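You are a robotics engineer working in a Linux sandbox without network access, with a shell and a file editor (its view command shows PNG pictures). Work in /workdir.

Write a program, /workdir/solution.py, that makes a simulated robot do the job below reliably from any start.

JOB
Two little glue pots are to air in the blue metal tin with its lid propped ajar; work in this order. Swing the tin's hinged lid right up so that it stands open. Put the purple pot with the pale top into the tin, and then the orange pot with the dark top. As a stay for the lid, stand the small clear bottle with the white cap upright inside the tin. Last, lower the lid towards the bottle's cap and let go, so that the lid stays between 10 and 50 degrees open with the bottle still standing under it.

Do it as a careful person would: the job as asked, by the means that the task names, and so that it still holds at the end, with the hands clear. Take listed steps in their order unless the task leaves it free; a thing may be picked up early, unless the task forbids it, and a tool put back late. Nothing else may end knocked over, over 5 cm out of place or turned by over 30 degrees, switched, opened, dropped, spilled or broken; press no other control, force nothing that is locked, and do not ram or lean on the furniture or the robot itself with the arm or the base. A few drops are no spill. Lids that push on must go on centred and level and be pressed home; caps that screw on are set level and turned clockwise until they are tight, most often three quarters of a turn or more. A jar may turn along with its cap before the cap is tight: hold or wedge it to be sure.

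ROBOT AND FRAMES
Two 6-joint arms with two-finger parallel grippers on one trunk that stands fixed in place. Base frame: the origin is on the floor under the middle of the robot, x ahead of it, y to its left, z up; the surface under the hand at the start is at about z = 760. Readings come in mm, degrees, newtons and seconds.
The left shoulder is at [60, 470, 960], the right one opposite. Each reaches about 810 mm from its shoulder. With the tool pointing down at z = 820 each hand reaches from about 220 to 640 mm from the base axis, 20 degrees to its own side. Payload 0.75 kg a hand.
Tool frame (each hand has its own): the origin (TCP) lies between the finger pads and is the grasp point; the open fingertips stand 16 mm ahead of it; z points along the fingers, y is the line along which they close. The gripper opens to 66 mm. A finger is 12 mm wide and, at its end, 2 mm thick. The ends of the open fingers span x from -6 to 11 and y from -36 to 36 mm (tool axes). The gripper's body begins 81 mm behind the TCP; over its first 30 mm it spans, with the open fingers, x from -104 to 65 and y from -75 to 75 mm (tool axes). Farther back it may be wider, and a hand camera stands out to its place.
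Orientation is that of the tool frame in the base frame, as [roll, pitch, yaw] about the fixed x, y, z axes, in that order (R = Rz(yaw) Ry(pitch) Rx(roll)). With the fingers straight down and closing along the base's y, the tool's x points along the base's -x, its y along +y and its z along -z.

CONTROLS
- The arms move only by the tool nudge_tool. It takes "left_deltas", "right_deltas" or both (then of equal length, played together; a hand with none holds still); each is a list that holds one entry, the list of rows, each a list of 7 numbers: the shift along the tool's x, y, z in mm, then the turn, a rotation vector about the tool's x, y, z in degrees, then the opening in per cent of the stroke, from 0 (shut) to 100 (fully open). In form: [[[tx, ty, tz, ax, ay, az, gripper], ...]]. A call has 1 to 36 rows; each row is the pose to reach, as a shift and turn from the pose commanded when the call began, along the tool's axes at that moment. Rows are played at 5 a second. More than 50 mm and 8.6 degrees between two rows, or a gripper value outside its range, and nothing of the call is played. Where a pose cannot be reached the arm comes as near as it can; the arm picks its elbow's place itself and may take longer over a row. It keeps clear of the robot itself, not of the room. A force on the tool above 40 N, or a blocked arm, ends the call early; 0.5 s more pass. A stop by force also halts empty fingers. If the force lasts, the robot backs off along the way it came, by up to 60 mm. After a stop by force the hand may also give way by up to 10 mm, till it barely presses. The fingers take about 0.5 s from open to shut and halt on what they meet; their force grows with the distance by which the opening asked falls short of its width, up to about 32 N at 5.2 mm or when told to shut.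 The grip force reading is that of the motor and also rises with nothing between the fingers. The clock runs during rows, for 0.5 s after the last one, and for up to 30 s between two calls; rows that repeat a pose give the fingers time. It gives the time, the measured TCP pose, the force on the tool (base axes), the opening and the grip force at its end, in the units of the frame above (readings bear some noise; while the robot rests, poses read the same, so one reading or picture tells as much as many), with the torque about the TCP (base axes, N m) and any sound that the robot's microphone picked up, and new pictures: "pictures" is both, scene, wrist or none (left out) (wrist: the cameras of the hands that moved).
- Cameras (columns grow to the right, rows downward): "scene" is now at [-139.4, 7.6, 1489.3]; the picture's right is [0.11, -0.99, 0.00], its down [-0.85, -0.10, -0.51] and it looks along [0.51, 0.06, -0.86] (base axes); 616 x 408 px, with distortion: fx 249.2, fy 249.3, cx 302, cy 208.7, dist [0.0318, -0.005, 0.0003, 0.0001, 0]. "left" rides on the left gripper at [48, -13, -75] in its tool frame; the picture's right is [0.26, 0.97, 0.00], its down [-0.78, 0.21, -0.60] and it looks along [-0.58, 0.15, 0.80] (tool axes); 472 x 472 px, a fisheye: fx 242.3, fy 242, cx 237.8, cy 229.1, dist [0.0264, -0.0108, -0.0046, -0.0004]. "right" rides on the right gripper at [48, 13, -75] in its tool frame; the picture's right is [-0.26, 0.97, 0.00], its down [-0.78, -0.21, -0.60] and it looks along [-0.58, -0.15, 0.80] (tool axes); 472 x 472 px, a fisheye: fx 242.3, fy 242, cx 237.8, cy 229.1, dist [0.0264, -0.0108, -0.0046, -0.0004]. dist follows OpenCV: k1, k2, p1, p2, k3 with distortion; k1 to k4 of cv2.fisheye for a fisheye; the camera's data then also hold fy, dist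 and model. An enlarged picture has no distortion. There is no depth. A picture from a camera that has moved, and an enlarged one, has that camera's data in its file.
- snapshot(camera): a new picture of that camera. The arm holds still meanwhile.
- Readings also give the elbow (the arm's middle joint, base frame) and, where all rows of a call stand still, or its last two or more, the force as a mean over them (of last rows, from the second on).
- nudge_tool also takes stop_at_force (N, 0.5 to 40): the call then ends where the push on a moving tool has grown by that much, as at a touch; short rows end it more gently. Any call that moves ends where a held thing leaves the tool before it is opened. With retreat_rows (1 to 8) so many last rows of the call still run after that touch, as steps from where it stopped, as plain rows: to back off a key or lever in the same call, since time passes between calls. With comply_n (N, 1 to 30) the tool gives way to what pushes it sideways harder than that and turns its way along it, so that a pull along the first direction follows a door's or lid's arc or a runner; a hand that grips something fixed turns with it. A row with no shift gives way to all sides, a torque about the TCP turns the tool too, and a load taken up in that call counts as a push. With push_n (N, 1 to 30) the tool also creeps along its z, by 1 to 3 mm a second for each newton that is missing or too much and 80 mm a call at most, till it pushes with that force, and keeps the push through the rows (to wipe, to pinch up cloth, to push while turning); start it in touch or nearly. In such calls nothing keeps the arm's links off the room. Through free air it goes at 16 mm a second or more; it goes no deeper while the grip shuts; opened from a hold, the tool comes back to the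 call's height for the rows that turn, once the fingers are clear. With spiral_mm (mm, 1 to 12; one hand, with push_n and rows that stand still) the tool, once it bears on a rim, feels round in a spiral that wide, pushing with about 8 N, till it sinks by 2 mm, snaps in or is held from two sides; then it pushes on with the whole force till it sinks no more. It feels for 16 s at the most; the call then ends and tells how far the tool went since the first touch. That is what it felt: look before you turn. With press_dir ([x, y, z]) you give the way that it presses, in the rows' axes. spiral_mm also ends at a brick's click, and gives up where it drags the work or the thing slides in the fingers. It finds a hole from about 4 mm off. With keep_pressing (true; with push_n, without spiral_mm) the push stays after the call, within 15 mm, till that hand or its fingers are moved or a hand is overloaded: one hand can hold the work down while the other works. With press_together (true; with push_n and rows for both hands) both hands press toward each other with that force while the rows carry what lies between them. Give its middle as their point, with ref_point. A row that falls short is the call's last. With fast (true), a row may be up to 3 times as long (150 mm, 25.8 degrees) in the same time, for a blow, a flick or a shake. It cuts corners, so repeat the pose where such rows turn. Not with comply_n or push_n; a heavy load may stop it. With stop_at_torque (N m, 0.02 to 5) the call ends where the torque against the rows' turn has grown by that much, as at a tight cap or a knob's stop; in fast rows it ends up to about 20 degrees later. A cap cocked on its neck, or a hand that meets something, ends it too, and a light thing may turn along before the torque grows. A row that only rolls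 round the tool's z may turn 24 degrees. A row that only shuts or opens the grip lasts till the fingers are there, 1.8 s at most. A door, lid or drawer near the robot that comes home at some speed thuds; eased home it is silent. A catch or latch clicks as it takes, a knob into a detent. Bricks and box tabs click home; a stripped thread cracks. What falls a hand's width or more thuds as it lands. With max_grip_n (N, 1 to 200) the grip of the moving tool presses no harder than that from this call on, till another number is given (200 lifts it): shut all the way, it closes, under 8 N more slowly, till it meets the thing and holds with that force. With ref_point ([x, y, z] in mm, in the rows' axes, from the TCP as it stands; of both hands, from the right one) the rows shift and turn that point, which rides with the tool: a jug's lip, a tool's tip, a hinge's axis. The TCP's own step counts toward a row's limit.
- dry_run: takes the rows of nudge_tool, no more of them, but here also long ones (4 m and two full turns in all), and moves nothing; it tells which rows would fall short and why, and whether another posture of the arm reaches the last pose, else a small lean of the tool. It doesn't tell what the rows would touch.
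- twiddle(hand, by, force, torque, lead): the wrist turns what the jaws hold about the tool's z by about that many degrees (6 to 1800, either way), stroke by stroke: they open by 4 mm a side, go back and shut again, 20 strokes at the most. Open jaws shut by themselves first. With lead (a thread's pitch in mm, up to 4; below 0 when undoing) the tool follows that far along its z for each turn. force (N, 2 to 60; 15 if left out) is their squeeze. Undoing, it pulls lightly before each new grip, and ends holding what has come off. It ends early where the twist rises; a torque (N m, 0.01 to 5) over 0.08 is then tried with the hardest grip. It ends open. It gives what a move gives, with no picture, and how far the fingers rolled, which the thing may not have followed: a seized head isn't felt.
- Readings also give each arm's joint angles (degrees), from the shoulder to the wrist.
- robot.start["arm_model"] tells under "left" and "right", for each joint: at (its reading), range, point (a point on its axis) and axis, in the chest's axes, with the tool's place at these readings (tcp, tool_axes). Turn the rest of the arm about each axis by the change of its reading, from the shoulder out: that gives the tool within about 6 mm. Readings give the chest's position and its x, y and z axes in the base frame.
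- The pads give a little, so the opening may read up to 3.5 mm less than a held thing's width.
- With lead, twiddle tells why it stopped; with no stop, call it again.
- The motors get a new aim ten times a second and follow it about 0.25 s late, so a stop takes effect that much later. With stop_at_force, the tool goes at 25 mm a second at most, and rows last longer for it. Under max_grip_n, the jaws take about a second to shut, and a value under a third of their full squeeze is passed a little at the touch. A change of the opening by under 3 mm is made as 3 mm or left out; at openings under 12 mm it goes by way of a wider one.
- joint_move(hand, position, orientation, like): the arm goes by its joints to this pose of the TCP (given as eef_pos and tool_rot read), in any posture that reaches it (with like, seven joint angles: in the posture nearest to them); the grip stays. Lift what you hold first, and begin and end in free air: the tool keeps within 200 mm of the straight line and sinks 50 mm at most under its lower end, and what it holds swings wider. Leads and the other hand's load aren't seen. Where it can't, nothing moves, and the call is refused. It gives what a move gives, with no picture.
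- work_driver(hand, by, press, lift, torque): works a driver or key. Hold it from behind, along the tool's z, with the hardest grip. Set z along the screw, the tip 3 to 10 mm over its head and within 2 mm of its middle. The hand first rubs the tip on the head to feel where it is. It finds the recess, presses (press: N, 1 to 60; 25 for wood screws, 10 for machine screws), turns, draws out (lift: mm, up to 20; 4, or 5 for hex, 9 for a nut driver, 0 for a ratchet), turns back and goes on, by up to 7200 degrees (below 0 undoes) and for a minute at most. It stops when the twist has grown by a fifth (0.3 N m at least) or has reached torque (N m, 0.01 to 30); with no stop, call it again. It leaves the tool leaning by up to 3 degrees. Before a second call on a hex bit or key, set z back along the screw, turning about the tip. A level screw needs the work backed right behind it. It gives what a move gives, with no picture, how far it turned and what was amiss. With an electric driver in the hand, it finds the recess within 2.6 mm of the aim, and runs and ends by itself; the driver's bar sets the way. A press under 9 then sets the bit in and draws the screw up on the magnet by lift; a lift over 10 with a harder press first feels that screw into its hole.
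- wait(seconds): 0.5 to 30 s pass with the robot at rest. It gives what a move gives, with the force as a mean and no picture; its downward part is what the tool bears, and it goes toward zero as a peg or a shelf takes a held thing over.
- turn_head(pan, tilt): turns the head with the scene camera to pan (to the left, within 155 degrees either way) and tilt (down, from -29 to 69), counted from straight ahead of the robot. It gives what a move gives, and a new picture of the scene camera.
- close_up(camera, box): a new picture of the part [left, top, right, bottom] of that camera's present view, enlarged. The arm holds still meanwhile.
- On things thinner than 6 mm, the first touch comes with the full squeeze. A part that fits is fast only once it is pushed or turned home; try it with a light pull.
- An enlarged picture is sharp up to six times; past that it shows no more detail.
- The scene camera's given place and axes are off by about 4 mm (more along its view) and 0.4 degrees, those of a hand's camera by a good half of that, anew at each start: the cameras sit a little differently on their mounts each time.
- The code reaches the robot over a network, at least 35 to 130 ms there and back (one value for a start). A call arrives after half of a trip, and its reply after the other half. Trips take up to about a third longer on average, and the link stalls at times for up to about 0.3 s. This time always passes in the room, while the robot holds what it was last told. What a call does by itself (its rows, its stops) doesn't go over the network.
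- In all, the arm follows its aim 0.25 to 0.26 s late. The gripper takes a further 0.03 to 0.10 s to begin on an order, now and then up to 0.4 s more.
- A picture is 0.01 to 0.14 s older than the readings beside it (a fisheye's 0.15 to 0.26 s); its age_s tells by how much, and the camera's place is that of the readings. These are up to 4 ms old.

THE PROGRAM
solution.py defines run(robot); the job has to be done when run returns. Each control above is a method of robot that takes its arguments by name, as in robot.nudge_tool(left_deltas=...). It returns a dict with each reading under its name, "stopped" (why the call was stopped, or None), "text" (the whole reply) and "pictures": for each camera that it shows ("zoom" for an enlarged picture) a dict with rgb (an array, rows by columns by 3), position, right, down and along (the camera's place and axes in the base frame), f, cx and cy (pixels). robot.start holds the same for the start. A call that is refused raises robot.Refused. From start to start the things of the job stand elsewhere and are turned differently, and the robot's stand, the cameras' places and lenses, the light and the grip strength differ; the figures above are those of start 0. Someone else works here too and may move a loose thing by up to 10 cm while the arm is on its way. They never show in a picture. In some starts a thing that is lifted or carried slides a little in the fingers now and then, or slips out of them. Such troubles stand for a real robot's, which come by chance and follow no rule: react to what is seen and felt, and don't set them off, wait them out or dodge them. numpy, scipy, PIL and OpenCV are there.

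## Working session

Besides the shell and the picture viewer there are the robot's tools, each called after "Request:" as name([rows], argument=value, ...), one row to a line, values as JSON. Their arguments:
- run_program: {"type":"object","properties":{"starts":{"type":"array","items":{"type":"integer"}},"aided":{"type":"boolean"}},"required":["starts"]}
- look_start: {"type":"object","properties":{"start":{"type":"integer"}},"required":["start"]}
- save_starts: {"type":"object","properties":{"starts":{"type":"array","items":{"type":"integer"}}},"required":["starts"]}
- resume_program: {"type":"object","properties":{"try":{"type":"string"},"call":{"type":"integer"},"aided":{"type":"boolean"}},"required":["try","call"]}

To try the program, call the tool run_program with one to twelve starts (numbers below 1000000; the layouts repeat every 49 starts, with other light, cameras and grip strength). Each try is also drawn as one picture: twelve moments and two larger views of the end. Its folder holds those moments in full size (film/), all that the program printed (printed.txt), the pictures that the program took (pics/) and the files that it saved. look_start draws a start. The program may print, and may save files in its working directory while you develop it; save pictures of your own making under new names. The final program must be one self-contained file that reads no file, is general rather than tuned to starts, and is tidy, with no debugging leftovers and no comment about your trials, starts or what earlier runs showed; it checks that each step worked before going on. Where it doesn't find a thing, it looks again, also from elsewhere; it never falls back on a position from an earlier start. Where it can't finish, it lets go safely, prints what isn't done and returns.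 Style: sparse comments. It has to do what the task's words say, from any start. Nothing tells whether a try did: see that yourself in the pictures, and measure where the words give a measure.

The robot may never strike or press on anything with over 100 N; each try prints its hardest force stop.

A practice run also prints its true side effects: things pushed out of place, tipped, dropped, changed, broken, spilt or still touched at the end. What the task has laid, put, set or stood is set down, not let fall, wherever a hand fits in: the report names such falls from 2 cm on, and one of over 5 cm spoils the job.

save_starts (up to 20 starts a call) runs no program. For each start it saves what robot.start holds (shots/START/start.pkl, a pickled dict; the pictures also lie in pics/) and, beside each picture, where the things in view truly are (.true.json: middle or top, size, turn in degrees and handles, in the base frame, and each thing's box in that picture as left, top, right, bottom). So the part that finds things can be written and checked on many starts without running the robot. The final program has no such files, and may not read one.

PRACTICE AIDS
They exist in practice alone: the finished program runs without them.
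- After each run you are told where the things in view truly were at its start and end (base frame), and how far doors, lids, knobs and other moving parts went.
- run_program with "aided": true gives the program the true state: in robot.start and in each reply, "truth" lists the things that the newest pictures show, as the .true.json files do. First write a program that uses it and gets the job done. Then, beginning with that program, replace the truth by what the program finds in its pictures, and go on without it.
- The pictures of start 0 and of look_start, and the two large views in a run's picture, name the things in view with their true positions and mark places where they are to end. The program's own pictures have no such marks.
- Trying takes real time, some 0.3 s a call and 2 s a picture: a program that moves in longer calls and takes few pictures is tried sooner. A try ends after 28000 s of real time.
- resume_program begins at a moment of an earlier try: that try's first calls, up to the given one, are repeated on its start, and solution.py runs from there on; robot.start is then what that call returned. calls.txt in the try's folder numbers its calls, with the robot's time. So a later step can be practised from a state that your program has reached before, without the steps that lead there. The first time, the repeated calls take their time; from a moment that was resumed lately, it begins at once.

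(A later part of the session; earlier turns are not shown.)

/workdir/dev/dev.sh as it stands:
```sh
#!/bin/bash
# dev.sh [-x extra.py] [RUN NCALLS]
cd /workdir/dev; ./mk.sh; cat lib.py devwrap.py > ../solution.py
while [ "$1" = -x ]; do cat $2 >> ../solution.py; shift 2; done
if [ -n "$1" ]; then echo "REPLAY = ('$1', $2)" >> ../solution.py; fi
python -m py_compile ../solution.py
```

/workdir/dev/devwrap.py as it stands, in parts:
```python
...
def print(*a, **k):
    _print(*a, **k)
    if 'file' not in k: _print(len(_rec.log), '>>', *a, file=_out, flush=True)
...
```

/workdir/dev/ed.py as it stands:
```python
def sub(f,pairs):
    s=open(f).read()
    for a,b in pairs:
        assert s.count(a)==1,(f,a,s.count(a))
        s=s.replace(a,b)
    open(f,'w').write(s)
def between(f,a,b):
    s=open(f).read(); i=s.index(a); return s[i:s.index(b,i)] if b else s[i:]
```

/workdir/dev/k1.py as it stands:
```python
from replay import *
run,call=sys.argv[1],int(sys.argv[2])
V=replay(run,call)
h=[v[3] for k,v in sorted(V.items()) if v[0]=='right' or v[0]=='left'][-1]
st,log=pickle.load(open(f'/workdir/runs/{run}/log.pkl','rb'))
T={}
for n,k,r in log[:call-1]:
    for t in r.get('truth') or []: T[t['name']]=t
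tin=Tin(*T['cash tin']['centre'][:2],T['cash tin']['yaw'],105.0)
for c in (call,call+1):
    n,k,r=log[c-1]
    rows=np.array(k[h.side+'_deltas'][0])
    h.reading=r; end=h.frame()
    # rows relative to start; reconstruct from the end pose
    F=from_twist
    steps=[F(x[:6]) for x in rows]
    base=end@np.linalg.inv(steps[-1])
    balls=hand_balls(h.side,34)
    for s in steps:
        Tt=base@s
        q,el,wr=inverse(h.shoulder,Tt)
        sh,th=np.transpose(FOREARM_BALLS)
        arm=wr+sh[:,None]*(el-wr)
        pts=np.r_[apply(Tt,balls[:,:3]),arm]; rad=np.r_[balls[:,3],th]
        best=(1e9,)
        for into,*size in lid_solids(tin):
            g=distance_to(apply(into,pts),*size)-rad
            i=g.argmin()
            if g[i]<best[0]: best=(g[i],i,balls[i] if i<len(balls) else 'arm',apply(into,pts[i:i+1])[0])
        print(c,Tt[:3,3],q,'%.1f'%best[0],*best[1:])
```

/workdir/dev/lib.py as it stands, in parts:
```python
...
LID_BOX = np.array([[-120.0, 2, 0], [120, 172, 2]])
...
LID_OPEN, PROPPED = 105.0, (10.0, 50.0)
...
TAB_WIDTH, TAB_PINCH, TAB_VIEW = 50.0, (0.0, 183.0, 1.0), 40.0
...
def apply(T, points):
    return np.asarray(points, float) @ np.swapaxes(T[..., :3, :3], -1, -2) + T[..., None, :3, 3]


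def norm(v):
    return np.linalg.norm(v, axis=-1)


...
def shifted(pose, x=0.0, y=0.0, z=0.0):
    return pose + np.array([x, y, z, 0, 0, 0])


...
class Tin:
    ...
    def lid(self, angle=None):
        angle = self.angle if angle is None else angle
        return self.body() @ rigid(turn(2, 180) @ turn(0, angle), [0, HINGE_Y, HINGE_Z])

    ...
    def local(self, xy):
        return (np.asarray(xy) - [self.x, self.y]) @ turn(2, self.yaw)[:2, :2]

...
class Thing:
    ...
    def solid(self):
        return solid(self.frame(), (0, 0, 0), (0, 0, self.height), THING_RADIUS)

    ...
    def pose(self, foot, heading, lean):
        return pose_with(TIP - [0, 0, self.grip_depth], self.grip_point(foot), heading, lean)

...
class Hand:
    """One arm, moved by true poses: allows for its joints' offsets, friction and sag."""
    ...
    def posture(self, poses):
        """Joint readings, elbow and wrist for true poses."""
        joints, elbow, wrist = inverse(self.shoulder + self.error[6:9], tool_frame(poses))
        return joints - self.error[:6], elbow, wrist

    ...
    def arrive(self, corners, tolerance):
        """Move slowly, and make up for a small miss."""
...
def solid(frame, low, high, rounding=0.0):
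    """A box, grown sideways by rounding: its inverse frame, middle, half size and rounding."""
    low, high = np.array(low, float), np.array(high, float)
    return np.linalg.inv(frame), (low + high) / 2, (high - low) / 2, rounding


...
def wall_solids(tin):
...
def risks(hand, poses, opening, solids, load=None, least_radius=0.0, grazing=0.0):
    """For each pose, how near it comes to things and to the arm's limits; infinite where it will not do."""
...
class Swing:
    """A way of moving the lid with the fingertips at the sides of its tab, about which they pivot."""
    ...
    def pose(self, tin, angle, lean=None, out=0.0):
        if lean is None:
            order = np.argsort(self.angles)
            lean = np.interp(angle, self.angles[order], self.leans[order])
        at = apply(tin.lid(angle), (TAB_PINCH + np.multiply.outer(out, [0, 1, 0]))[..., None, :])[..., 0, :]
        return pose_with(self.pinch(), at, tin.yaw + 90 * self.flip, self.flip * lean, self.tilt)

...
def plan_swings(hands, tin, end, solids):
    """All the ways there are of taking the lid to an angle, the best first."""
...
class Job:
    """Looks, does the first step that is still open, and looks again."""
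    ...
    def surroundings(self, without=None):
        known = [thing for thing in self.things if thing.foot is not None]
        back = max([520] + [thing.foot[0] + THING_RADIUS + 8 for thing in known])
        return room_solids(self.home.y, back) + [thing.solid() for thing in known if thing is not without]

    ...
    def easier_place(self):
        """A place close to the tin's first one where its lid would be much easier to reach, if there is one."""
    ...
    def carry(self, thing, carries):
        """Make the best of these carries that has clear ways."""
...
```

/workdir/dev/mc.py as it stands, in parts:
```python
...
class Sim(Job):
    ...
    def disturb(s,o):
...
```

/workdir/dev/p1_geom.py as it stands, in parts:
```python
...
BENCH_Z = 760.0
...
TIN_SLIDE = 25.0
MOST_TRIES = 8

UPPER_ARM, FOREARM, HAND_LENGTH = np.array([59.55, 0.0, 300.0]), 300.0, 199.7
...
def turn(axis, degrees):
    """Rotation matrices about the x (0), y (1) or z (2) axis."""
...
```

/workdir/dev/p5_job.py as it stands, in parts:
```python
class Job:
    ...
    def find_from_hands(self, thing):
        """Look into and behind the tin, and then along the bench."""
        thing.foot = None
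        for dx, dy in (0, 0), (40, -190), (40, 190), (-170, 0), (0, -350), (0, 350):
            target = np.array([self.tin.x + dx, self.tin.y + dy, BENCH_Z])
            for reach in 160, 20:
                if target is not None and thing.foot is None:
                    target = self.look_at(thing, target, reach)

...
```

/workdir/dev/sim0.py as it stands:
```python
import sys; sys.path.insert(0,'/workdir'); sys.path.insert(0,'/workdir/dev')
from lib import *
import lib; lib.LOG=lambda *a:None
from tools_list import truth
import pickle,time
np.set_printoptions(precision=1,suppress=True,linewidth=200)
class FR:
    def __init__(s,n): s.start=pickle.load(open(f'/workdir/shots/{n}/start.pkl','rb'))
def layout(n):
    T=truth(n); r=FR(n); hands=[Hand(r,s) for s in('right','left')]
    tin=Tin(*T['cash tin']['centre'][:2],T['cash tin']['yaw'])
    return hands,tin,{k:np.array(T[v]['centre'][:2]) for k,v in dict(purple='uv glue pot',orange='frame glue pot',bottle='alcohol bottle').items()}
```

```bash
cd /workdir/dev; OMP_NUM_THREADS=1 python3 k1.py 025_start270 137 | sed 's/\[[^]]*\]//2' | awk '{print}' | sed -n '12,40p' | cut -c1-110; cd ../runs;  cat 025_start268/printed.txt 025_start266/printed.txt; grep -vE "spot|T cash" 025_start268/log.txt | sed -n '/tipped/,$p' | cut -c1-150 | head -60
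```

```text
137 [ 293.4 -398.   938.5]  26.2 2 [ -85.    0. -118.   39.] [-73.6 236.4  12.2]
137 [ 287.6 -385.9  945.4]  29.4 2 [ -85.    0. -118.   39.] [-83.1 240.4  -0.3]
137 [ 281.8 -373.7  952.3]  34.5 2 [ -85.    0. -118.   39.] [-92.7 244.4 -12.7]
137 [ 276.  -361.5  959.2]  41.4 2 [ -85.    0. -118.   39.] [-102.3  248.4  -25. ]
137 [ 270.1 -349.4  966.1]  46.4 69 [-14.   28.5 -56.   16. ] [-153.1  208.4   40.5]
137 [ 264.3 -337.3  973.1]  41.2 44 [-14.  -28.5 -56.   16. ] [-105.4  215.9   38.6]
137 [ 258.5 -325.3  980.1]  34.1 29 [ -5.2 -25.6 -26.6  10.7] [-117.4  193.3   41.4]
137 [ 252.8 -313.   983.6]  24.4 29 [ -5.2 -25.6 -26.6  10.7] [-125.1  193.4   29.4]
137 [ 247.1 -300.8  987.1]  18.1 28 [ -4.1 -24.  -17.9   8.9] [-134.6  185.4   20.3]
137 [ 241.4 -288.6  994. ]  20.0 28 [ -4.1 -24.  -17.9   8.9] [-142.6  189.1    7.6]
137 [ 246.  -277.1  990.7]  14.4 28 [ -4.1 -24.  -17.9   8.9] [-140.2  182.9   -3.3]
137 [ 254.  -267.5  982.7]  7.2 39 [  9.8 -24.  -18.    8.9] [-135.6  176.1    1.6]
137 [ 261.9 -257.9  974.7]  1.0 40 [ 10.6 -25.7 -26.8  10.8] [-128.1  174.2   -8.2]
137 [ 261.9 -257.9  974.7]  1.0 40 [ 10.6 -25.7 -26.8  10.8] [-128.1  174.2   -8.2]
138 [ 275.  -243.6  970. ]  8.5 43 [ 20.  -28.5 -46.   15. ] [-116.1  186.5  -18.6]
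138 [ 282.5 -233.6  962.1]  12.5 43 [ 20.  -28.5 -46.   15. ] [-110.8  175.9  -27.2]
138 [ 290.4 -224.   954.2]  20.6 43 [ 20.  -28.5 -46.   15. ] [-104.9  165.5  -35.6]
138 [ 298.3 -214.4  946.3]  23.4 0 [ 56.  15. -82.  20.] [-146.   197.8  -23.2]
138 [ 306.3 -204.8  938.4]  20.6 0 [ 56.  15. -82.  20.] [-140.2  187.3  -31.7]
138 [ 314.2 -195.2  930.5]  23.0 0 [ 56.  15. -82.  20.] [-134.4  176.9  -40.2]
138 [ 322.1 -185.6  922.6]  29.5 0 [ 56.  15. -82.  20.] [-128.6  166.4  -48.8]
138 [ 330.1 -176.   914.8]  37.4 0 [ 56.  15. -82.  20.] [-122.8  156.   -57.3]
138 [ 338.  -166.4  907. ]  45.8 0 [ 56.  15. -82.  20.] [-116.9  145.6  -65.8]
138 [ 351.2 -165.7  902. ]  48.1 0 [ 56.  15. -82.  20.] [-103.5  140.3  -68.1]
138 [ 365.2 -164.2  897.8]  51.0 0 [ 56.  15. -82.  20.] [-89.7 135.1 -71. ]
138 [ 379.2 -162.6  893.6]  53.9 0 [ 56.  15. -82.  20.] [-75.9 130.  -73.9]
138 [ 393.3 -161.1  889.4]  56.7 0 [ 56.  15. -82.  20.] [-62.1 124.9 -76.7]
138 [ 407.3 -159.5  885.2]  59.6 0 [ 56.  15. -82.  20.] [-48.4 119.9 -79.6]
138 [ 421.3 -158.   881.1]  62.5 0 [ 56.  15. -82.  20.] [-34.6 114.8 -82.5]
Trying to put the purple pot into the tin: tipped.
Trying to put the purple pot into the tin: the right hand has lost its hold.
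Trying to put the purple pot into the tin: the purple pot was not found.
Trying to put the purple pot into the tin: the purple pot was not found.
Trying to put the purple pot into the tin: the purple pot was not found.
Trying to put the purple pot into the tin: the purple pot was not found.
Trying to put the purple pot into the tin: the purple pot was not found.
Not done: put the purple pot into the tin; put the orange pot into the tin; put the bottle into the tin; lower the lid onto the bottle.
Trying to put the purple pot into the tin: tipped.
Trying to put the purple pot into the tin: the right hand closed to 37 mm instead of 34.
Done: the lid rests on the bottle, 20 degrees open.
93 >> Trying to put the purple pot into the tin: tipped.
96 scene tin Tin(425.7,-18.4,-9.1,105.0) 0.94
105 fallen purple pot 0.43 [256.1  45.5 760. ] 90.00 63.17
105 fit purple pot 0.27 [256.1  45.5 760. ] 90.00 63.17
110 fallen purple pot 0.51 [229.9 -10.8 760. ] 90.00 144.54
110 fit purple pot 0.35 [229.9 -10.8 760. ] 90.00 144.54
113 fallen purple pot 0.00 None 0.00 0
113 fit purple pot -0.16 None 0.00 0
116 fallen purple pot 0.41 [255.  156.3 760. ] 90.00 253.39
116 fit purple pot 0.25 [255.  156.3 760. ] 90.00 253.39
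121 fallen purple pot 0.43 [230.5  76.  760. ] 90.00 160.72
121 fit purple pot 0.27 [230.5  76.  760. ] 90.00 160.72
126 fallen purple pot 0.69 [ 224.9 -144.8  760. ] 90.00 182.36
126 fit purple pot 0.53 [ 224.9 -144.8  760. ] 90.00 182.36
129 fallen purple pot 0.00 None 0.00 0
129 fit purple pot -0.16 None 0.00 0
132 fallen purple pot 0.76 [ 287.9 -308.9  760. ] 180.00 -0.87
132 fit purple pot 0.60 [ 287.9 -308.9  760. ] 180.00 -0.87
135 fallen purple pot 0.99 [ 287.1 -309.2  760. ] 180.00 -0.00
135 fit purple pot 0.83 [ 287.1 -309.2  760. ] 180.00 -0.00
137 NEXT put the purple pot into the tin
137 carry purple pot right 13.79 [ 293.1 -315.2  776.   -45.   -42.     0. ] [ 320.8 -275.   785.5  -45.    48.     0. ] 2 842.97
139 fit purple pot 1.00 [ 286.9 -309.   760. ] 180.00 1.98
141 fit purple pot 1.00 [ 287.2 -308.9  760. ] 180.00 6.20
142 at thing [1.1 0.3 0.9]
143   T uv glue pot [280.0, -313.0, 769.0]  180
143 width 32.90
144   T uv glue pot [279.0, -312.0, 827.0]  180
145   T uv glue pot [318.0, -284.0, 834.0]  90
146   T uv glue pot [319.0, -285.0, 784.0]  90
147   T uv glue pot [319.0, -285.0, 777.0]  90
147 at floor [-0.1  0.2 -1.4] 32.90
148   T uv glue pot [321.0, -284.0, 777.0]  90
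151 fit purple pot 0.95 [ 329.3 -280.8  760. ] 90.00 -44.92
154 scene tin Tin(425.7,-18.4,-9.1,105.0) 0.94
156 NEXT put the purple pot into the tin
156 carry purple pot right 10.13 [ 335.4 -286.8  781.5  -44.9  -42.     0. ] [433.1  30.6 784.   75.   48.    0. ] 4 880.33
158 fit purple pot 0.98 [ 329.1 -281.1  760. ] 90.00 -45.97
160 fit purple pot 0.97 [ 329.3 -281.7  760. ] 90.00 -45.28
161 at thing [ 0.7 -0.8 -0.7]
162 width 32.60
163   # nudge_tool ['stopped in row 9 (right hand): the held thing left the tool; the commanded pose is now the measured one']
163   T uv glue pot [321.0, -285.0, 777.0]  90
163 >> Trying to put the purple pot into the tin: the right hand has lost its hold.
169 scene tin Tin(425.7,-18.4,-9.1,105.0) 0.94
178 fallen purple pot 0.42 [255.8  45.7 760. ] 90.00 61.13
178 fit purple pot 0.26 [255.8  45.7 760. ] 90.00 61.13
183 fallen purple pot 0.41 [230.   -8.9 760. ] 90.00 158.14
183 fit purple pot 0.25 [230.   -8.9 760. ] 90.00 158.14
186 fallen purple pot 0.00 None 0.00 0
186 fit purple pot -0.16 None 0.00 0
189 fallen purple pot 0.46 [254.7 159.1 760. ] 90.00 76.71
189 fit purple pot 0.30 [254.7 159.1 760. ] 90.00 76.71
194 fallen purple pot 0.00 None 0.00 0
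194 fit purple pot -0.16 None 0.00 0
199 fallen purple pot 0.60 [ 229.3 -145.5  760. ] 90.00 5.78
199 fit purple pot 0.44 [ 229.3 -145.5  760. ] 90.00 5.78
202 fallen purple pot 0.00 None 0.00 0
202 fit purple pot -0.16 None 0.00 0
205 fallen purple pot 0.40 [ 319.5 -270.8  760. ] 90.00 311.63
```

```bash
cd /workdir/dev && python3 - <<'E'
from ed import *
sub('p5_job.py',[
('''        """Look into and behind the tin, and then along the bench."""
        thing.foot = None
        for dx, dy in (0, 0), (40, -190), (40, 190), (-170, 0), (0, -350), (0, 350):
            target = np.array([self.tin.x + dx, self.tin.y + dy, BENCH_Z])
''','''        """Look where a hand last had trouble, into and behind the tin, and along the bench; each time a bit differently."""
        thing.foot, searches = None, self.tries["search", thing]
        self.tries["search", thing] += 1
        places = [hand.bad_poses[-1][:2] for hand in self.hands if hand.bad_poses]
        places += [(self.tin.x + dx, self.tin.y + dy) for dx, dy in SEARCH_PLACES]
        for place in places:
            target = np.r_[place, BENCH_Z] + 25 * min(searches, 2) * turn(2, 137 * searches)[:, 0]
'''),
])
sub('p1_geom.py',[("MOST_TRIES = 8\n","SEARCH_PLACES = [(0, 0), (40, -190), (40, 190), (-170, 0), (0, -350), (0, 350)]\nMOST_TRIES = 8\n")])
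E
cat x_drop.py x_tip.py; cat /tmp/t?.txt
```

```text
# practice only: let go of each thing once on its way, to exercise the recovery
_DROP = ['purple pot', 'orange pot', 'bottle']
_sd = Job.set_down
def _set_down(self, hand, path, leave):
    thing = self.loads[hand]
    thing = thing[0] if isinstance(thing, tuple) else thing
    if thing.name in _DROP:
        _DROP.remove(thing.name)
        rng = np.random.default_rng(int(abs(self.tin.x) * 1000) + len(_DROP))
        line = polyline(path, 15); k = int(rng.uniform(0.05, 0.95) * len(line))
        hand.follow(line[:k + 1], 15)
        width, hand.held_width, hand.grip = hand.held_width, None, 70
        LOG("DROP", thing.name, k, len(line), hand.pose)
        hand.follow(line[k:k + 4], 8)
        hand.grip, hand.held_width, path = 0, width, np.r_[line[k + 3:], line[-1:], line[-1:]]
        hand.set_grip(0)
    _sd(self, hand, path, leave)
Job.set_down = _set_down

# practice only: tip one thing over once, to exercise the recovery
_sd, _done = Job.set_down, []
def _tip_over(self, hand, path, leave):
    thing, held = self.loads[hand]
    if _done or thing.name != _WHICH(self): return _sd(self, hand, path, leave)
    _done.append(1)
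    rng = np.random.default_rng(int(abs(self.tin.x) * 1000) + len(thing.name))
    line = polyline(path, 15)
    order = np.argsort(np.abs(np.arange(len(line)) - (len(line) - 1 if rng.random() < 0.2 else rng.uniform(0.0, 0.3) * len(line))))
    for k in order:
        for d in (75, -75, 60, -60, 45, -45):
            goal = shifted(line[k], z=15); goal[4] += d
            seg = polyline([line[k], goal], 10)
            if np.isfinite(risks(hand, seg, 50, self.solids(), thing.load(held))).all():
                hand.follow(line[:k + 1], 15); hand.follow([goal], 15)
                LOG("DROP", thing.name, k, len(line), d)
                hand.release(FULL_OPENING); self.loads.pop(hand)
                hand.follow([shifted(line[k], z=15)], 15)
                raise Trouble('tipped')
    raise Trouble("cannot tip")
Job.set_down = _tip_over
def _WHICH(job): return ['purple pot', 'bottle', 'orange pot', 'bottle'][int(abs(job.hands[0].mount[0, 3]) * 1000) % 4]
ok 49 yaw -14 <tin 362,-122> lid1 pT5^127 oT4^136 bT4^198 lid1  48s
```

```bash
cd /workdir/dev && cat > x_high.py <<'E'

# practice only: grip higher than planned, as if the thing had slid down in the fingers
_pu = Job.pick_up
def _pick_high(self, thing, carry):
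    hand, dz = carry.hand, 13 if thing is self.bottle else 7
    hand.arrive = lambda corners, tol: Hand.arrive(hand, shifted(np.array(corners), z=dz), tol)
    try: _pu(self, thing, carry)
    finally: del hand.arrive
Job.pick_up = _pick_high
E
sleep 570; cat /tmp/t?.txt | wc -l
```

```text
32
```

```bash
sleep 575; cat /tmp/t?.txt | wc -l
```

```text
60
```

```bash
sleep 500; cat /tmp/t?.txt | wc -l;  grep -h "FAIL\|\[" /tmp/t?.txt
```

```text
85
FAIL 8 yaw 136 <tin 494,-78> pb26^78 ob26^90 lid2  43s
FAIL 17 yaw 56 <tin 476,18> bb8^139 ['no hand can move the lid.'] 20s
FAIL 31 yaw 66 <tin 504,-25> ['no hand can move the lid.'] 19s
FAIL 38 yaw 57 bb6^139 <tin 415,-53> slide59 lid1  36s
FAIL 40 yaw 95 <tin 526,-62> ['no hand can move the lid.'] 22s
FAIL 51 yaw 0 <tin 442,104> bb6^139 ob12^78 lid1  40s
FAIL 57 yaw 136 <tin 523,-97> lid3 ['no hand can move the purple pot.'] 48s
FAIL 63 yaw -171 <tin 530,-99> slide97 pb12^77 lid1  31s
FAIL 76 yaw 170 <tin 547,-104> slide91 pb10^78 lid1  27s
FAIL 88 yaw 98 ob10^78 <tin 441,-194> pb11^84 bb5^139  32s
```

```bash
cd /workdir/dev && cat > k7.py <<'E'
# jumps of things between consecutive truth lines while not held (moves by the other person)
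import glob,re,numpy as np
for d in sorted(glob.glob('/workdir/runs/0*/log.txt')):
    L=open(d).read().split('\n'); last={}; first={}; out=[]
    touched=set()
    for l in L:
        m=re.match(r'(\d+)\s+T (cash tin|uv glue pot|frame glue pot|alcohol bottle) \[(.*?)\]\s*(\S*)',l)
        if m:
            n=m[2]; p=np.array(eval(m[3])); first.setdefault(n,p)
            if n in last and n not in touched and abs(p[2]-first[n][2])>2: touched.add(n)
            if n not in touched and np.linalg.norm(p-first[n])>45: out.append((n,first[n],m[1])); touched.add(n); out[-1]+= (p,m[4])
            elif out and out[-1][0]==n and int(m[1])<int(out[-1][2])+3 and abs(p[2]-first[n][2])<2: out[-1]=out[-1][:3]+(p,m[4])
            last[n]=p
    for n,a,c,b,y in out: print(d.split('/')[3],n,a[:2],'->',b[:2],'d',(b-a)[:2],round(np.linalg.norm(b-a)),y if n=='cash tin' else '')
E
python3 k7.py | sort -k2,2 | cut -c1-120; ls -d ../runs/0* | wc -l
```

```text
013_start3 cash tin [428. -89.] -> [348. -91.] d [-80.  -2.] 80 -96.00
019_start209 cash tin [452. -57.] -> [ 421. -114.] d [-31. -57.] 65 -34.00
020_start215 cash tin [451. -57.] -> [407.  -6.] d [-44.  51.] 67 13.00
020_start219 cash tin [423. -24.] -> [365.  54.] d [-58.  78.] 97 -10.00
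020_start228 cash tin [ 429. -184.] -> [ 420. -256.] d [ -9. -72.] 73 165.00
021_start231 cash tin [409. -73.] -> [348. -57.] d [-61.  16.] 63 61.00
022_start239 cash tin [ 445. -108.] -> [502. -30.] d [57. 78.] 97 18.00
022_start240 cash tin [420. -66.] -> [489. -70.] d [69. -4.] 69 56.00
022_start241 cash tin [ 454. -106.] -> [497. -45.] d [43. 61.] 75 62.00
024_start257 cash tin [445. -31.] -> [396. -86.] d [-49. -55.] 74 175.00
024_start258 cash tin [452. -57.] -> [ 412. -131.] d [-40. -74.] 84 -36.00
024_start259 cash tin [452. -95.] -> [394. -41.] d [-58.  54.] 79 -169.00
024_start260 cash tin [437. -59.] -> [ 488. -140.] d [ 51. -81.] 96 28.00
024_start261 cash tin [ 445. -104.] -> [427. -29.] d [-18.  75.] 77 24.00
024_start262 cash tin [427. -60.] -> [ 394. -130.] d [-33. -70.] 77 52.00
016_start128 frame glue pot [ 325. -329.] -> [ 348. -380.] d [ 23. -51.] 56 
019_start201 frame glue pot [ 428. -336.] -> [ 392. -378.] d [-36. -42.] 55 
020_start223 frame glue pot [ 386. -354.] -> [ 292. -232.] d [-94. 122.] 154 
025_start269 frame glue pot [ 464. -251.] -> [ 508. -206.] d [44. 45.] 63 
026_start282 frame glue pot [ 425. -276.] -> [ 456. -333.] d [ 31. -57.] 65 
014_start17 uv glue pot [ 436. -333.] -> [ 525. -299.] d [89. 34.] 95 
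016_start113 uv glue pot [ 299. -352.] -> [ 278. -424.] d [-21. -72.] 75 
018_start167 uv glue pot [ 458. -316.] -> [ 429. -222.] d [-29.  94.] 98 
023_start255 uv glue pot [ 303. -277.] -> [ 263. -330.] d [-40. -53.] 66 
026_start278 uv glue pot [ 345. -349.] -> [ 278. -329.] d [-67.  20.] 70 
122
```

```bash
cd /workdir/dev && sleep 120; cat /tmp/t?.txt | wc -l;  grep -h "\[" /tmp/t?.txt; cat > k8.py <<'E'
from mc import *
for k in map(int,sys.argv[1:]):
    s=Sim(k%49,np.random.default_rng(k),'tin')
    with suppress(Trouble): s.disturb('tin')
    print(k,s.tin,'home',s.home.x,s.home.y,'tab',apply(s.tin.lid(0),[TAB_PINCH])[0],[t.foot[:2] for t in s.things])
    for end in 0.,LID_OPEN:
        print('  end',end,[(w.hand.side[0],w.flip,w.tilt,round(w.cost,1),w.leans[0]) for w in plan_swings(s.hands,s.tin,end,s.surroundings())[:4]])
    print('  easier',s.easier_place())
    for h in s.hands:
        for flip in 1,-1:
            away=np.sign(s.tin.local(h.shoulder[:2])[0])
            for tilt in 0,8,16,24:
                w=Swing(h,flip,tilt*away*flip); leans=np.arange(-84.,100,4); P=w.pose(s.tin,0*leans,leans)
                q,e,wr=h.posture(P); r0=risks(h,P,50,[]); r1=risks(h,P,50,s.surroundings()); r2=risks(h,P,50,wall_solids(s.tin)+[solid(s.tin.lid(0), LID_BOX[0], LID_BOX[1] - [0, 5, 0])])
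                f=lambda r:(leans[np.isfinite(r)][[0,-1]] if np.isfinite(r).any() else None)
                if f(r0) is not None: print('    ',h.side,flip,tilt,'reach',f(r0),'room',f(r1),'tin',f(r2))
E
OMP_NUM_THREADS=1 python3 k8.py 17 31 40
```

```text
94
FAIL 17 yaw 56 <tin 476,18> bb8^139 ['no hand can move the lid.'] 20s
FAIL 31 yaw 66 <tin 504,-25> ['no hand can move the lid.'] 19s
FAIL 40 yaw 95 <tin 526,-62> ['no hand can move the lid.'] 22s
FAIL 57 yaw 136 <tin 523,-97> lid3 ['no hand can move the purple pot.'] 48s
17 Tin(x=np.float64(475.95486174225243), y=np.float64(18.19318377801548), yaw=56.0, angle=0.0) home 427.0 -60.0 tab [555.5 -35.5 832. ] [array([ 436., -333.]), array([ 303., -276.]), array([404., 141.])]
  end 0.0 []
  end 105.0 []
  easier [409.3 -77.7]
     right 1 16 reach [-56. -24.] room [-56. -24.] tin [-28. -24.]
     right 1 24 reach [-72.   8.] room [-64.   8.] tin [-8.  8.]
     right -1 16 reach [-56. -24.] room [-56. -24.] tin [-28. -24.]
     right -1 24 reach [-76.   4.] room [-76.   4.] tin [-12.   4.]
     left 1 0 reach [-84. -40.] room [-64. -40.] tin [-40. -40.]
     left 1 16 reach [-68. -48.] room [-64. -48.] tin None
     left 1 24 reach [-84. -40.] room [-64. -40.] tin None
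     left -1 0 reach [-80. -40.] room [-80. -40.] tin [-44. -40.]
     left -1 8 reach [-48. -36.] room [-48. -36.] tin [-40. -36.]
     left -1 16 reach [-68. -36.] room [-68. -36.] tin None
     left -1 24 reach [-84. -36.] room [-72. -36.] tin None
31 Tin(x=np.float64(503.683936438536), y=np.float64(-24.743758226592554), yaw=66.0, angle=0.0) home 417.0 -64.0 tab [591.4 -63.8 832. ] [array([ 423., -332.]), array([ 339., -327.]), array([400., 130.])]
  end 0.0 []
  end 105.0 []
  easier [417. -89.]
     right 1 8 reach [-60. -40.] room [-60. -40.] tin None
     right 1 16 reach [-76. -20.] room [-64. -20.] tin [-28. -20.]
     right 1 24 reach [-84.  -8.] room [-64.  -8.] tin [-8. -8.]
     right -1 8 reach [-64. -44.] room [-64. -44.] tin None
     right -1 16 reach [-80. -24.] room [-80. -24.] tin [-28. -24.]
     right -1 24 reach [-84.  -8.] room [-84.  -8.] tin [-12.  -8.]
     left 1 8 reach [-72. -56.] room [-64. -56.] tin None
     left 1 16 reach [-72. -56.] room [-56. -56.] tin None
     left 1 24 reach [-56. -56.] room [-56. -56.] tin None
     left -1 8 reach [-72. -60.] room [-72. -60.] tin None
     left -1 16 reach [-56. -52.] room [-56. -52.] tin None
     left -1 24 reach [-72. -52.] room [-72. -52.] tin None
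40 Tin(x=np.float64(526.3555504480182), y=np.float64(-62.45400731194696), yaw=95.0, angle=0.0) home 436.0 -98.0 tab [622.  -54.1 832. ] [array([ 431., -329.]), array([ 419., -269.]), array([382., 141.])]
  end 0.0 []
  end 105.0 []
  easier [436. -98.]
     right 1 0 reach [-80. -40.] room [-64. -40.] tin [-40. -40.]
     right 1 8 reach [-84. -36.] room [-64. -36.] tin [-36. -36.]
     right 1 16 reach [-84. -28.] room [-64. -28.] tin [-28. -28.]
     right 1 24 reach [-68. -64.] room [-64. -64.] tin None
     right -1 0 reach [-84. -44.] room [-84. -44.] tin [-44. -44.]
     right -1 8 reach [-84. -36.] room [-84. -36.] tin [-40. -36.]
     right -1 16 reach [-84. -32.] room [-84. -32.] tin None
     right -1 24 reach [-44. -28.] room [-44. -28.] tin None
```

```bash
cd /workdir/dev && pkill -f mc.py; ./dev.sh -x x_high.py
```

```text
(no output)
```

Request:
run_program(starts=[286,287,306,319,321,326], aided=true)

```text
start 286: the program ran to its end; ended at 355 s after 147 calls; force stops 0; side effects: none; picture: runs/027_start286/film.png
truly, at the start (base frame, mm): cash tin lid middle [465.0, -112.0, 832.0], turned to -0.0 degrees (shut 0.0, open 105.0); uv glue pot middle [363.0, -434.0, 769.0], turned 48.0 degrees; cash tin middle [465.0, -113.0, 795.0], turned 162.0 degrees; frame glue pot middle [347.0, -350.0, 769.0], turned -77.0 degrees; alcohol bottle middle [415.0, 87.0, 808.0], turned -115.0 degrees; uv curing lamp plug middle [565.0, 470.0, 802.0], turned 90.0 degrees; opening pick middle [402.0, 600.0, 760.0], turned 90.0 degrees; wireless charging pad plug middle [565.0, 320.0, 802.0], turned 90.0 degrees; nylon spudger middle [330.0, 600.0, 762.0], turned 90.0 degrees; ultrasonic bath plug middle [565.0, 660.0, 802.0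], turned 90.0 degrees; opening pick middle [402.0, 660.0, 760.0], turned 90.0 degrees; uv curing lamp cord middle [637.0, 434.0, 778.0]; ultrasonic bath cord middle [649.0, 621.0, 777.0]
truly, at the end (base frame, mm): cash tin lid middle [465.0, -115.0, 861.0], turned to 19.4 degrees (shut 0.0, open 105.0); uv glue pot middle [472.0, -93.0, 773.0], turned 63.0 degrees; cash tin middle [466.0, -111.0, 795.0], turned 162.0 degrees; frame glue pot middle [508.0, -125.0, 773.0], turned -62.0 degrees; alcohol bottle middle [409.0, -74.0, 812.0], turned -99.0 degrees; nylon spudger middle [330.0, 600.0, 762.0], turned 90.0 degrees; opening pick middle [402.0, 600.0, 760.0], turned 90.0 degrees; opening pick middle [402.0, 660.0, 760.0], turned 90.0 degrees; uv curing lamp plug middle [565.0, 470.0, 802.0], turned 90.0 degrees; steel screw dish middle [550.0, -450.0, 767.0], turned 90.0 degrees; ultrasonic bath plug middle [565.0, 660.0, 802.0], turned 90.0 degrees; wireless charging pad plug middle [565.0, 320.0, 802.0], turned 90.0 degrees
truly, parts that move: cash tin lid turns from 0 (shut) to 105 (open) degrees: -0 at the start, -0 to 105 on the way, 19.4 at the end; parts box lid turns from 0 (shut) to 150 (open) degrees: -0 at the start, -0 to -0 on the way, -0 at the end; blower bulb slides from 0 (shut) to 14 (open) mm: -0 at the start, -0 to -0 on the way, -0 at the end; purple tweezers leg turns from 0 (shut) to 1 (open) degrees: -0 at the start, -0 to -0 on the way, -0 at the end; steel tweezers leg turns from 0 (shut) to 1 (open) degrees: -0 at the start, -0 to -0 on the way, -0 at the end; black swivel cap turns from 0 (shut) to 360 (open) degrees: -2.8 at the start, -2.8 to -2.8 on the way, -2.8 at the end
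Done: the lid rests on the bottle, 20 degrees open.

start 287: the program ran to its end; ended at 513 s after 208 calls; force stops 0; side effects: none; picture: runs/027_start287/film.png
truly, at the start (base frame, mm): cash tin lid middle [442.0, -187.0, 832.0], turned to -0.0 degrees (shut 0.0, open 105.0); uv glue pot middle [402.0, -441.0, 769.0], turned 160.0 degrees; cash tin middle [442.0, -188.0, 795.0], turned -178.0 degrees; frame glue pot middle [427.0, -355.0, 769.0], turned 54.0 degrees; alcohol bottle middle [399.0, 86.0, 808.0], turned 73.0 degrees; nylon spudger middle [330.0, 600.0, 762.0], turned 90.0 degrees; opening pick middle [401.0, 600.0, 760.0], turned 90.0 degrees; uv curing lamp plug middle [565.0, 470.0, 802.0], turned 90.0 degrees
truly, at the end (base frame, mm): cash tin lid middle [442.0, -191.0, 858.0], turned to 16.9 degrees (shut 0.0, open 105.0); cash tin middle [442.0, -188.0, 795.0], turned -178.0 degrees; frame glue pot middle [420.0, -131.0, 773.0], turned -76.0 degrees; alcohol bottle middle [460.0, -155.0, 812.0], turned 72.0 degrees; nylon spudger middle [330.0, 600.0, 762.0], turned 90.0 degrees; opening pick middle [401.0, 600.0, 760.0], turned 90.0 degrees; opening pick middle [401.0, 660.0, 760.0], turned 90.0 degrees; uv curing lamp plug middle [565.0, 470.0, 802.0], turned 90.0 degrees; ultrasonic bath plug middle [565.0, 660.0, 802.0], turned 90.0 degrees; steel screw dish middle [550.0, -450.0, 767.0], turned 90.0 degrees; wireless charging pad plug middle [565.0, 320.0, 802.0], turned 90.0 degrees
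truly, parts that move: cash tin lid turns from 0 (shut) to 105 (open) degrees: -0 at the start, -0 to 105 on the way, 16.9 at the end; parts box lid turns from 0 (shut) to 150 (open) degrees: -0 at the start, -0 to -0 on the way, -0 at the end; blower bulb slides from 0 (shut) to 14 (open) mm: -0 at the start, -0 to -0 on the way, -0 at the end; purple tweezers leg turns from 0 (shut) to 1 (open) degrees: -0 at the start, -0 to -0 on the way, -0 at the end
Trying to put the orange pot into the tin: the right hand has lost its hold.
Done: the lid rests on the bottle, 16 degrees open.

start 306: the program ran to its end; ended at 436 s after 176 calls; force stops 0; side effects: none; picture: runs/027_start306/film.png
truly, at the start (base frame, mm): cash tin lid middle [445.0, -30.0, 832.0], turned to -0.0 degrees (shut 0.0, open 105.0); uv glue pot middle [473.0, -306.0, 769.0], turned -139.0 degrees; cash tin middle [445.0, -31.0, 795.0], turned 173.0 degrees; frame glue pot middle [432.0, -219.0, 769.0], turned 9.0 degrees; alcohol bottle middle [394.0, 111.0, 808.0], turned -148.0 degrees; lid middle [394.0, 111.0, 852.0], turned -148.0 degrees; screen heating plate plug middle [565.0, 220.0, 802.0], turned 90.0 degrees
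truly, at the end (base frame, mm): cash tin lid middle [447.0, -33.0, 861.0], turned to 19.4 degrees (shut 0.0, open 105.0); uv glue pot middle [429.0, -30.0, 773.0], turned -153.0 degrees; cash tin middle [448.0, -29.0, 795.0], turned 173.0 degrees; frame glue pot middle [474.0, 4.0, 773.0], turned 29.0 degrees; alcohol bottle middle [382.0, -3.0, 812.0], turned -120.0 degrees; nylon spudger middle [330.0, 650.0, 762.0], turned 90.0 degrees; opening pick middle [401.0, 650.0, 760.0], turned 90.0 degrees; uv curing lamp plug middle [565.0, 520.0, 802.0], turned 90.0 degrees; opening pick middle [401.0, 710.0, 760.0], turned 90.0 degrees; wireless charging pad plug middle [565.0, 370.0, 802.0], turned 90.0 degrees; steel screw dish middle [550.0, -400.0, 767.0], turned 90.0 degrees; ultrasonic bath plug middle [565.0, 710.0, 802.0], turned 90.0 degrees
truly, parts that move: cash tin lid turns from 0 (shut) to 105 (open) degrees: -0 at the start, -0 to 105 on the way, 19.4 at the end; parts box lid turns from 0 (shut) to 150 (open) degrees: -0 at the start, -0 to -0 on the way, -0 at the end; blower bulb slides from 0 (shut) to 14 (open) mm: -0 at the start, -0 to -0 on the way, -0 at the end; steel tweezers leg turns from 0 (shut) to 1 (open) degrees: -0 at the start, -0 to -0 on the way, -0 at the end; black swivel cap turns from 0 (shut) to 360 (open) degrees: -2.8 at the start, -2.8 to -2.8 on the way, -2.8 at the end; purple tweezers leg turns from 0 (shut) to 1 (open) degrees: -0 at the start, -0 to -0 on the way, -0 at the end
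Trying to put the purple pot into the tin: the purple pot is not where it should be.
Done: the lid rests on the bottle, 19 degrees open.

start 319: the program ran to its end; ended at 385 s after 155 calls; force stops 0; side effects: none; picture: runs/027_start319/film.png
truly, at the start (base frame, mm): cash tin lid middle [433.0, -176.0, 832.0], turned to -0.0 degrees (shut 0.0, open 105.0); uv glue pot middle [258.0, -432.0, 769.0], turned 82.0 degrees; cash tin middle [433.0, -177.0, 795.0], turned 170.0 degrees; frame glue pot middle [481.0, -386.0, 769.0], turned -6.0 degrees; alcohol bottle middle [416.0, 94.0, 808.0], turned -35.0 degrees; uv curing lamp plug middle [565.0, 470.0, 802.0], turned 90.0 degrees; opening pick middle [402.0, 600.0, 760.0], turned 90.0 degrees; wireless charging pad plug middle [565.0, 320.0, 802.0], turned 90.0 degrees; nylon spudger middle [330.0, 600.0, 762.0], turned 90.0 degrees; ultrasonic bath plug middle [565.0, 660.0, 802.0], turned 90.0 degrees; opening pick middle [402.0, 660.0, 760.0], turned 90.0 degrees; uv curing lamp cord middle [637.0, 434.0, 778.0]; ultrasonic bath cord middle [649.0, 621.0, 777.0]
truly, at the end (base frame, mm): cash tin lid middle [433.0, -180.0, 857.0], turned to 16.5 degrees (shut 0.0, open 105.0); cash tin middle [433.0, -177.0, 795.0], turned 170.0 degrees; frame glue pot middle [389.0, -170.0, 773.0], turned 83.0 degrees; alcohol bottle middle [503.0, -154.0, 812.0], turned -64.0 degrees; nylon spudger middle [330.0, 600.0, 762.0], turned 90.0 degrees; opening pick middle [402.0, 600.0, 760.0], turned 90.0 degrees; opening pick middle [402.0, 660.0, 760.0], turned 90.0 degrees; uv curing lamp plug middle [565.0, 470.0, 802.0], turned 90.0 degrees; steel screw dish middle [550.0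, -450.0, 767.0], turned 90.0 degrees; ultrasonic bath plug middle [565.0, 660.0, 802.0], turned 90.0 degrees; wireless charging pad plug middle [565.0, 320.0, 802.0], turned 90.0 degrees
truly, parts that move: cash tin lid turns from 0 (shut) to 105 (open) degrees: -0 at the start, -0 to 105 on the way, 16.5 at the end; parts box lid turns from 0 (shut) to 150 (open) degrees: -0 at the start, -0 to -0 on the way, -0 at the end; blower bulb slides from 0 (shut) to 14 (open) mm: -0 at the start, -0 to -0 on the way, -0 at the end; purple tweezers leg turns from 0 (shut) to 1 (open) degrees: -0 at the start, -0 to -0 on the way, -0 at the end; black swivel cap turns from 0 (shut) to 360 (open) degrees: -2.8 at the start, -2.8 to -2.8 on the way, -2.8 at the end; green swivel cap turns from 0 (shut) to 360 (open) degrees: -2.9 at the start, -2.9 to -2.9 on the way, -2.9 at the end
Trying to put the orange pot into the tin: the orange pot is not where it should be.
Done: the lid rests on the bottle, 16 degrees open.

start 321: the program ran to its end; ended at 1305 s after 416 calls; force stops 0; side effects: frame glue pot on the floor; picture: runs/027_start321/film.png
truly, at the start (base frame, mm): cash tin lid middle [457.0, -95.0, 832.0], turned to -0.0 degrees (shut 0.0, open 105.0); uv glue pot middle [323.0, -239.0, 769.0], turned 63.0 degrees; cash tin middle [457.0, -96.0, 795.0], turned 170.0 degrees; frame glue pot middle [386.0, -354.0, 769.0], turned 135.0 degrees; alcohol bottle middle [419.0, 131.0, 808.0], turned 32.0 degrees; lid middle [419.0, 131.0, 852.0], turned 31.0 degrees; steel screw dish middle [550.0, -400.0, 767.0], turned 90.0 degrees; screen heating plate plug middle [565.0, 220.0, 802.0], turned 90.0 degrees
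truly, at the end (base frame, mm): cash tin lid middle [438.0, -206.0, 916.0], turned to 105.0 degrees (shut 0.0, open 105.0); uv glue pot middle [410.0, -108.0, 773.0], turned 153.0 degrees; cash tin middle [457.0, -97.0, 795.0], turned 170.0 degrees; alcohol bottle middle [419.0, 131.0, 808.0], turned 32.0 degrees; nylon spudger middle [330.0, 650.0, 762.0], turned 90.0 degrees; opening pick middle [402.0, 650.0, 760.0], turned 90.0 degrees; uv curing lamp plug middle [565.0, 520.0, 802.0], turned 90.0 degrees; opening pick middle [402.0, 710.0, 760.0], turned 90.0 degrees; wireless charging pad plug middle [565.0, 370.0, 802.0], turned 90.0 degrees; steel screw dish middle [550.0, -400.0, 767.0], turned 90.0 degrees; ultrasonic bath plug middle [565.0, 710.0, 802.0], turned 90.0 degrees
truly, parts that move: cash tin lid turns from 0 (shut) to 105 (open) degrees: -0 at the start, -0 to 105 on the way, 105 at the end; parts box lid turns from 0 (shut) to 150 (open) degrees: -0 at the start, -0 to -0 on the way, -0 at the end; blower bulb slides from 0 (shut) to 14 (open) mm: -0 at the start, -0 to -0 on the way, -0 at the end; purple tweezers leg turns from 0 (shut) to 1 (open) degrees: -0 at the start, -0 to -0 on the way, -0 at the end; steel tweezers leg turns from 0 (shut) to 1 (open) degrees: -0 at the start, -0 to -0 on the way, -0 at the end; parts box latch turns from 0 (shut) to 80 (open) degrees: -0 at the start, -0 to -0 on the way, -0 at the end; curing lamp lid turns from 0 (shut) to 105 (open) degrees: -0 at the start, -0 to -0 on the way, -0 at the end; black swivel cap turns from 0 (shut) to 360 (open) degrees: -2.8 at the start, -2.8 to -2.8 on the way, -2.8 at the end
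Trying to put the orange pot into the tin: the right hand has lost its hold.
Trying to put the orange pot into the tin: the orange pot was not found.
Trying to put the orange pot into the tin: the orange pot was not found.
Trying to put the orange pot into the tin: the orange pot was not found.
Trying to put the orange pot into the tin: the orange pot was not found.
Trying to put the orange pot into the tin: the orange pot was not found.
Trying to put the orange pot into the tin: the orange pot was not found.
Trying to put the orange pot into the tin: the orange pot was not found.
Not done: put the orange pot into the tin; put the bottle into the tin; lower the lid onto the bottle.

start 326: the program ran to its end; ended at 342 s after 139 calls; force stops 0; side effects: none; picture: runs/027_start326/film.png
truly, at the start (base frame, mm): cash tin lid middle [429.0, -183.0, 832.0], turned to -0.0 degrees (shut 0.0, open 105.0); uv glue pot middle [326.0, -468.0, 769.0], turned -69.0 degrees; cash tin middle [429.0, -184.0, 795.0], turned 165.0 degrees; frame glue pot middle [389.0, -455.0, 769.0], turned 88.0 degrees; alcohol bottle middle [411.0, 27.0, 808.0], turned -61.0 degrees; nylon spudger middle [330.0, 550.0, 762.0], turned 90.0 degrees; opening pick middle [402.0, 550.0, 760.0], turned 90.0 degrees; opening pick middle [402.0, 610.0, 760.0], turned 90.0 degrees; uv curing lamp plug middle [565.0, 420.0, 802.0], turned 90.0 degrees
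truly, at the end (base frame, mm): cash tin lid middle [428.0, -186.0, 857.0], turned to 16.3 degrees (shut 0.0, open 105.0); uv glue pot middle [388.0, -172.0, 773.0], turned -55.0 degrees; cash tin middle [429.0, -184.0, 795.0], turned 165.0 degrees; alcohol bottle middle [439.0, -149.0, 812.0], turned -61.0 degrees; nylon spudger middle [330.0, 550.0, 762.0], turned 90.0 degrees; opening pick middle [402.0, 550.0, 760.0], turned 90.0 degrees; opening pick middle [402.0, 610.0, 760.0], turned 90.0 degrees; uv curing lamp plug middle [565.0, 420.0, 802.0], turned 90.0 degrees; ultrasonic bath plug middle [565.0, 610.0, 802.0], turned 90.0 degrees; steel screw dish middle [550.0, -500.0, 767.0], turned 90.0 degrees; glue spreader middle [430.0, 760.0, 763.0], turned 90.0 degrees
truly, parts that move: cash tin lid turns from 0 (shut) to 105 (open) degrees: -0 at the start, -0 to 105 on the way, 16.3 at the end; parts box lid turns from 0 (shut) to 150 (open) degrees: -0 at the start, -0 to -0 on the way, -0 at the end; purple tweezers leg turns from 0 (shut) to 1 (open) degrees: -0 at the start, -0 to -0 on the way, -0 at the end; blower bulb slides from 0 (shut) to 14 (open) mm: -0 at the start, -0 to -0 on the way, -0 at the end
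Done: the lid rests on the bottle, 16 degrees open.
```

```bash
cd /workdir/runs; for s in 321 287; do echo == $s; grep -B12 -A4 'lost its hold' 027_start$s/log.txt | cut -c1-190; done; for d in 027_start*; do echo "$d: $(grep -B3 -A1 'at floor' $d/log.txt | grep -E 'sink|T (uv|frame|alc)' | sed -E 's/^[0-9]+ +//; s/T [a-z ]*\[[^,]*,[^,]*, //' | tr '\n' ' ' | cut -c1-420)"; done
```

```text
== 321
86 spot bottle 1.00 [417.3 129.2 760. ] False
86 NEXT put the orange pot into the tin
86 carry orange pot right 3.91 [ 383.5 -352.   780.9   30.    10.     0. ] [457.8 -79.4 784.9  30.   10.    0. ] 5 977.08
88 spot orange pot 0.94 [ 383.7 -353.3  760. ] False
90 spot orange pot 0.97 [ 383.3 -353.7  760. ] False
91 at thing [1.  0.7 0.9]
92   T frame glue pot [386.0, -353.0, 769.0]  0
92 width 32.20
93   T frame glue pot [387.0, -353.0, 819.0]  1
94   T frame glue pot [295.0, -121.0, 953.0]  0
95   # nudge_tool ['heard: thud, thud, thud, thud', 'stopped in row 5 (right hand): the held thing left the tool; the commanded pose is now the measured one']
95   T frame glue pot [235.0, 133.0, 48.0]  106
95 >> Trying to put the orange pot into the tin: the right hand has lost its hold.
96   T frame glue pot [893.0, 80.0, 17.0]  90
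97   T frame glue pot [804.0, -34.0, 17.0]  90
98   T frame glue pot [786.0, -56.0, 17.0]  90
102 scene tin Tin(453.2,-98.0,170.1,105.0) 1.00
== 287
85 NEXT put the orange pot into the tin
85 carry orange pot right 6.55 [ 433.7 -359.4  779.3  -75.   -15.     0. ] [ 383.1 -174.   783.3  -15.   -15.     0. ] 7 1068.67
87 spot orange pot 1.00 [ 432.3 -353.9  760. ] False
89 spot orange pot 1.00 [ 432.  -354.2  760. ] False
90 at thing [ 0.3 -0.3 -0.4]
91   T frame glue pot [426.0, -355.0, 769.0]  0
91 width 32.30
92   T frame glue pot [430.0, -367.0, 817.0]  0
93   T frame glue pot [357.0, -381.0, 1019.0]  3
94   # nudge_tool ['heard: thud', 'stopped in row 23 (right hand): the held thing left the tool; the commanded pose is now the measured one']
94   T uv glue pot [421.0, -188.0, 773.0]  0
94   T frame glue pot [380.0, -184.0, 781.0]  90
94 >> Trying to put the orange pot into the tin: the right hand has lost its hold.
100 scene tin Tin(445.8,-188.2,-178.0,105.0) 0.89
107 fallen orange pot 0.89 [ 388.4 -181.9  764. ] 90.00 -0.19
107 fit orange pot 0.73 [ 388.4 -181.9  764. ] 90.00 -0.19
108 spot bottle 1.00 [403.8  86.6 760. ] False
027_start286: sink [-0.3  0.1 -1.9] 2.80 773.0]  0 sink [-1.1 -0.6 -6.6] 0.31 773.0]  0 sink [-0.9 -0.3 -1.8] 1.70 sink [-1.1 -0.6 -6.4] 0.32 sink [-0.9 -0.2  0.9] 5.69 812.0]  1 sink [-1.3  1.  -4.1] -0.20 812.0]  0 
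027_start287: 773.0]  0 773.0]  0 sink [-1.4 -1.6 -6.4] 0.59 776.0]  90 sink [-0.7 -0.4 -2.6] 3.20 sink [-1.6 -0.4 -3.9] 3.51 sink [-1.   0.4 -0.9] 3.81 769.0]  0 sink [-0.2 -0.5 -0.8] 5.01 773.0]  0 773.0]  0 sink [-1.4 -0.5 -3.6] -0.03 sink [0.4 0.6 0.6] 5.69 812.0]  1 sink [-0.3 -0.7 -3.9] 0.41 812.0]  0 
027_start306: 774.0]  0 773.0]  0 sink [-1.5 -0.1 -3.4] 1.26 sink [-0.4 -0.3 -1.3] 4.08 769.0]  0 sink [-2.  -1.8 -6. ] 0.24 769.0]  0 773.0]  1 773.0]  0 sink [-1.3 -1.1 -4.7] 0.04 sink [-0.5  0.3 -2. ] 2.92 812.0]  1 sink [-1.7  1.8 -7. ] -0.04 812.0]  0 
027_start319: sink [-0.4  0.8 -2.3] 2.31 773.0]  0 sink [-1.3 -0.  -7. ] 0.23 sink [ 0.1  0.6 -1.4] 2.71 773.0]  0 sink [-0.2  0.4 -6. ] 0.31 sink [-0.2  0.4 -1.5] 4.63 812.0]  1 sink [-1.1 -0.7 -6.7] -0.19 812.0]  0 
027_start321: 773.0]  0 sink [-0.8  1.4 -2.8] 1.52 sink [-0.9  1.3 -7.7] 0.11 
027_start326: 773.0]  0 773.0]  0 sink [-1.1  0.2 -3.5] 0.44 774.0]  0 773.0]  0 sink [-0.6 -0.6 -3.4] 1.31 sink [0.2 0.1 0.4] 4.82 812.0]  0 sink [-1.4 -0.8 -3.4] 1.14 
```

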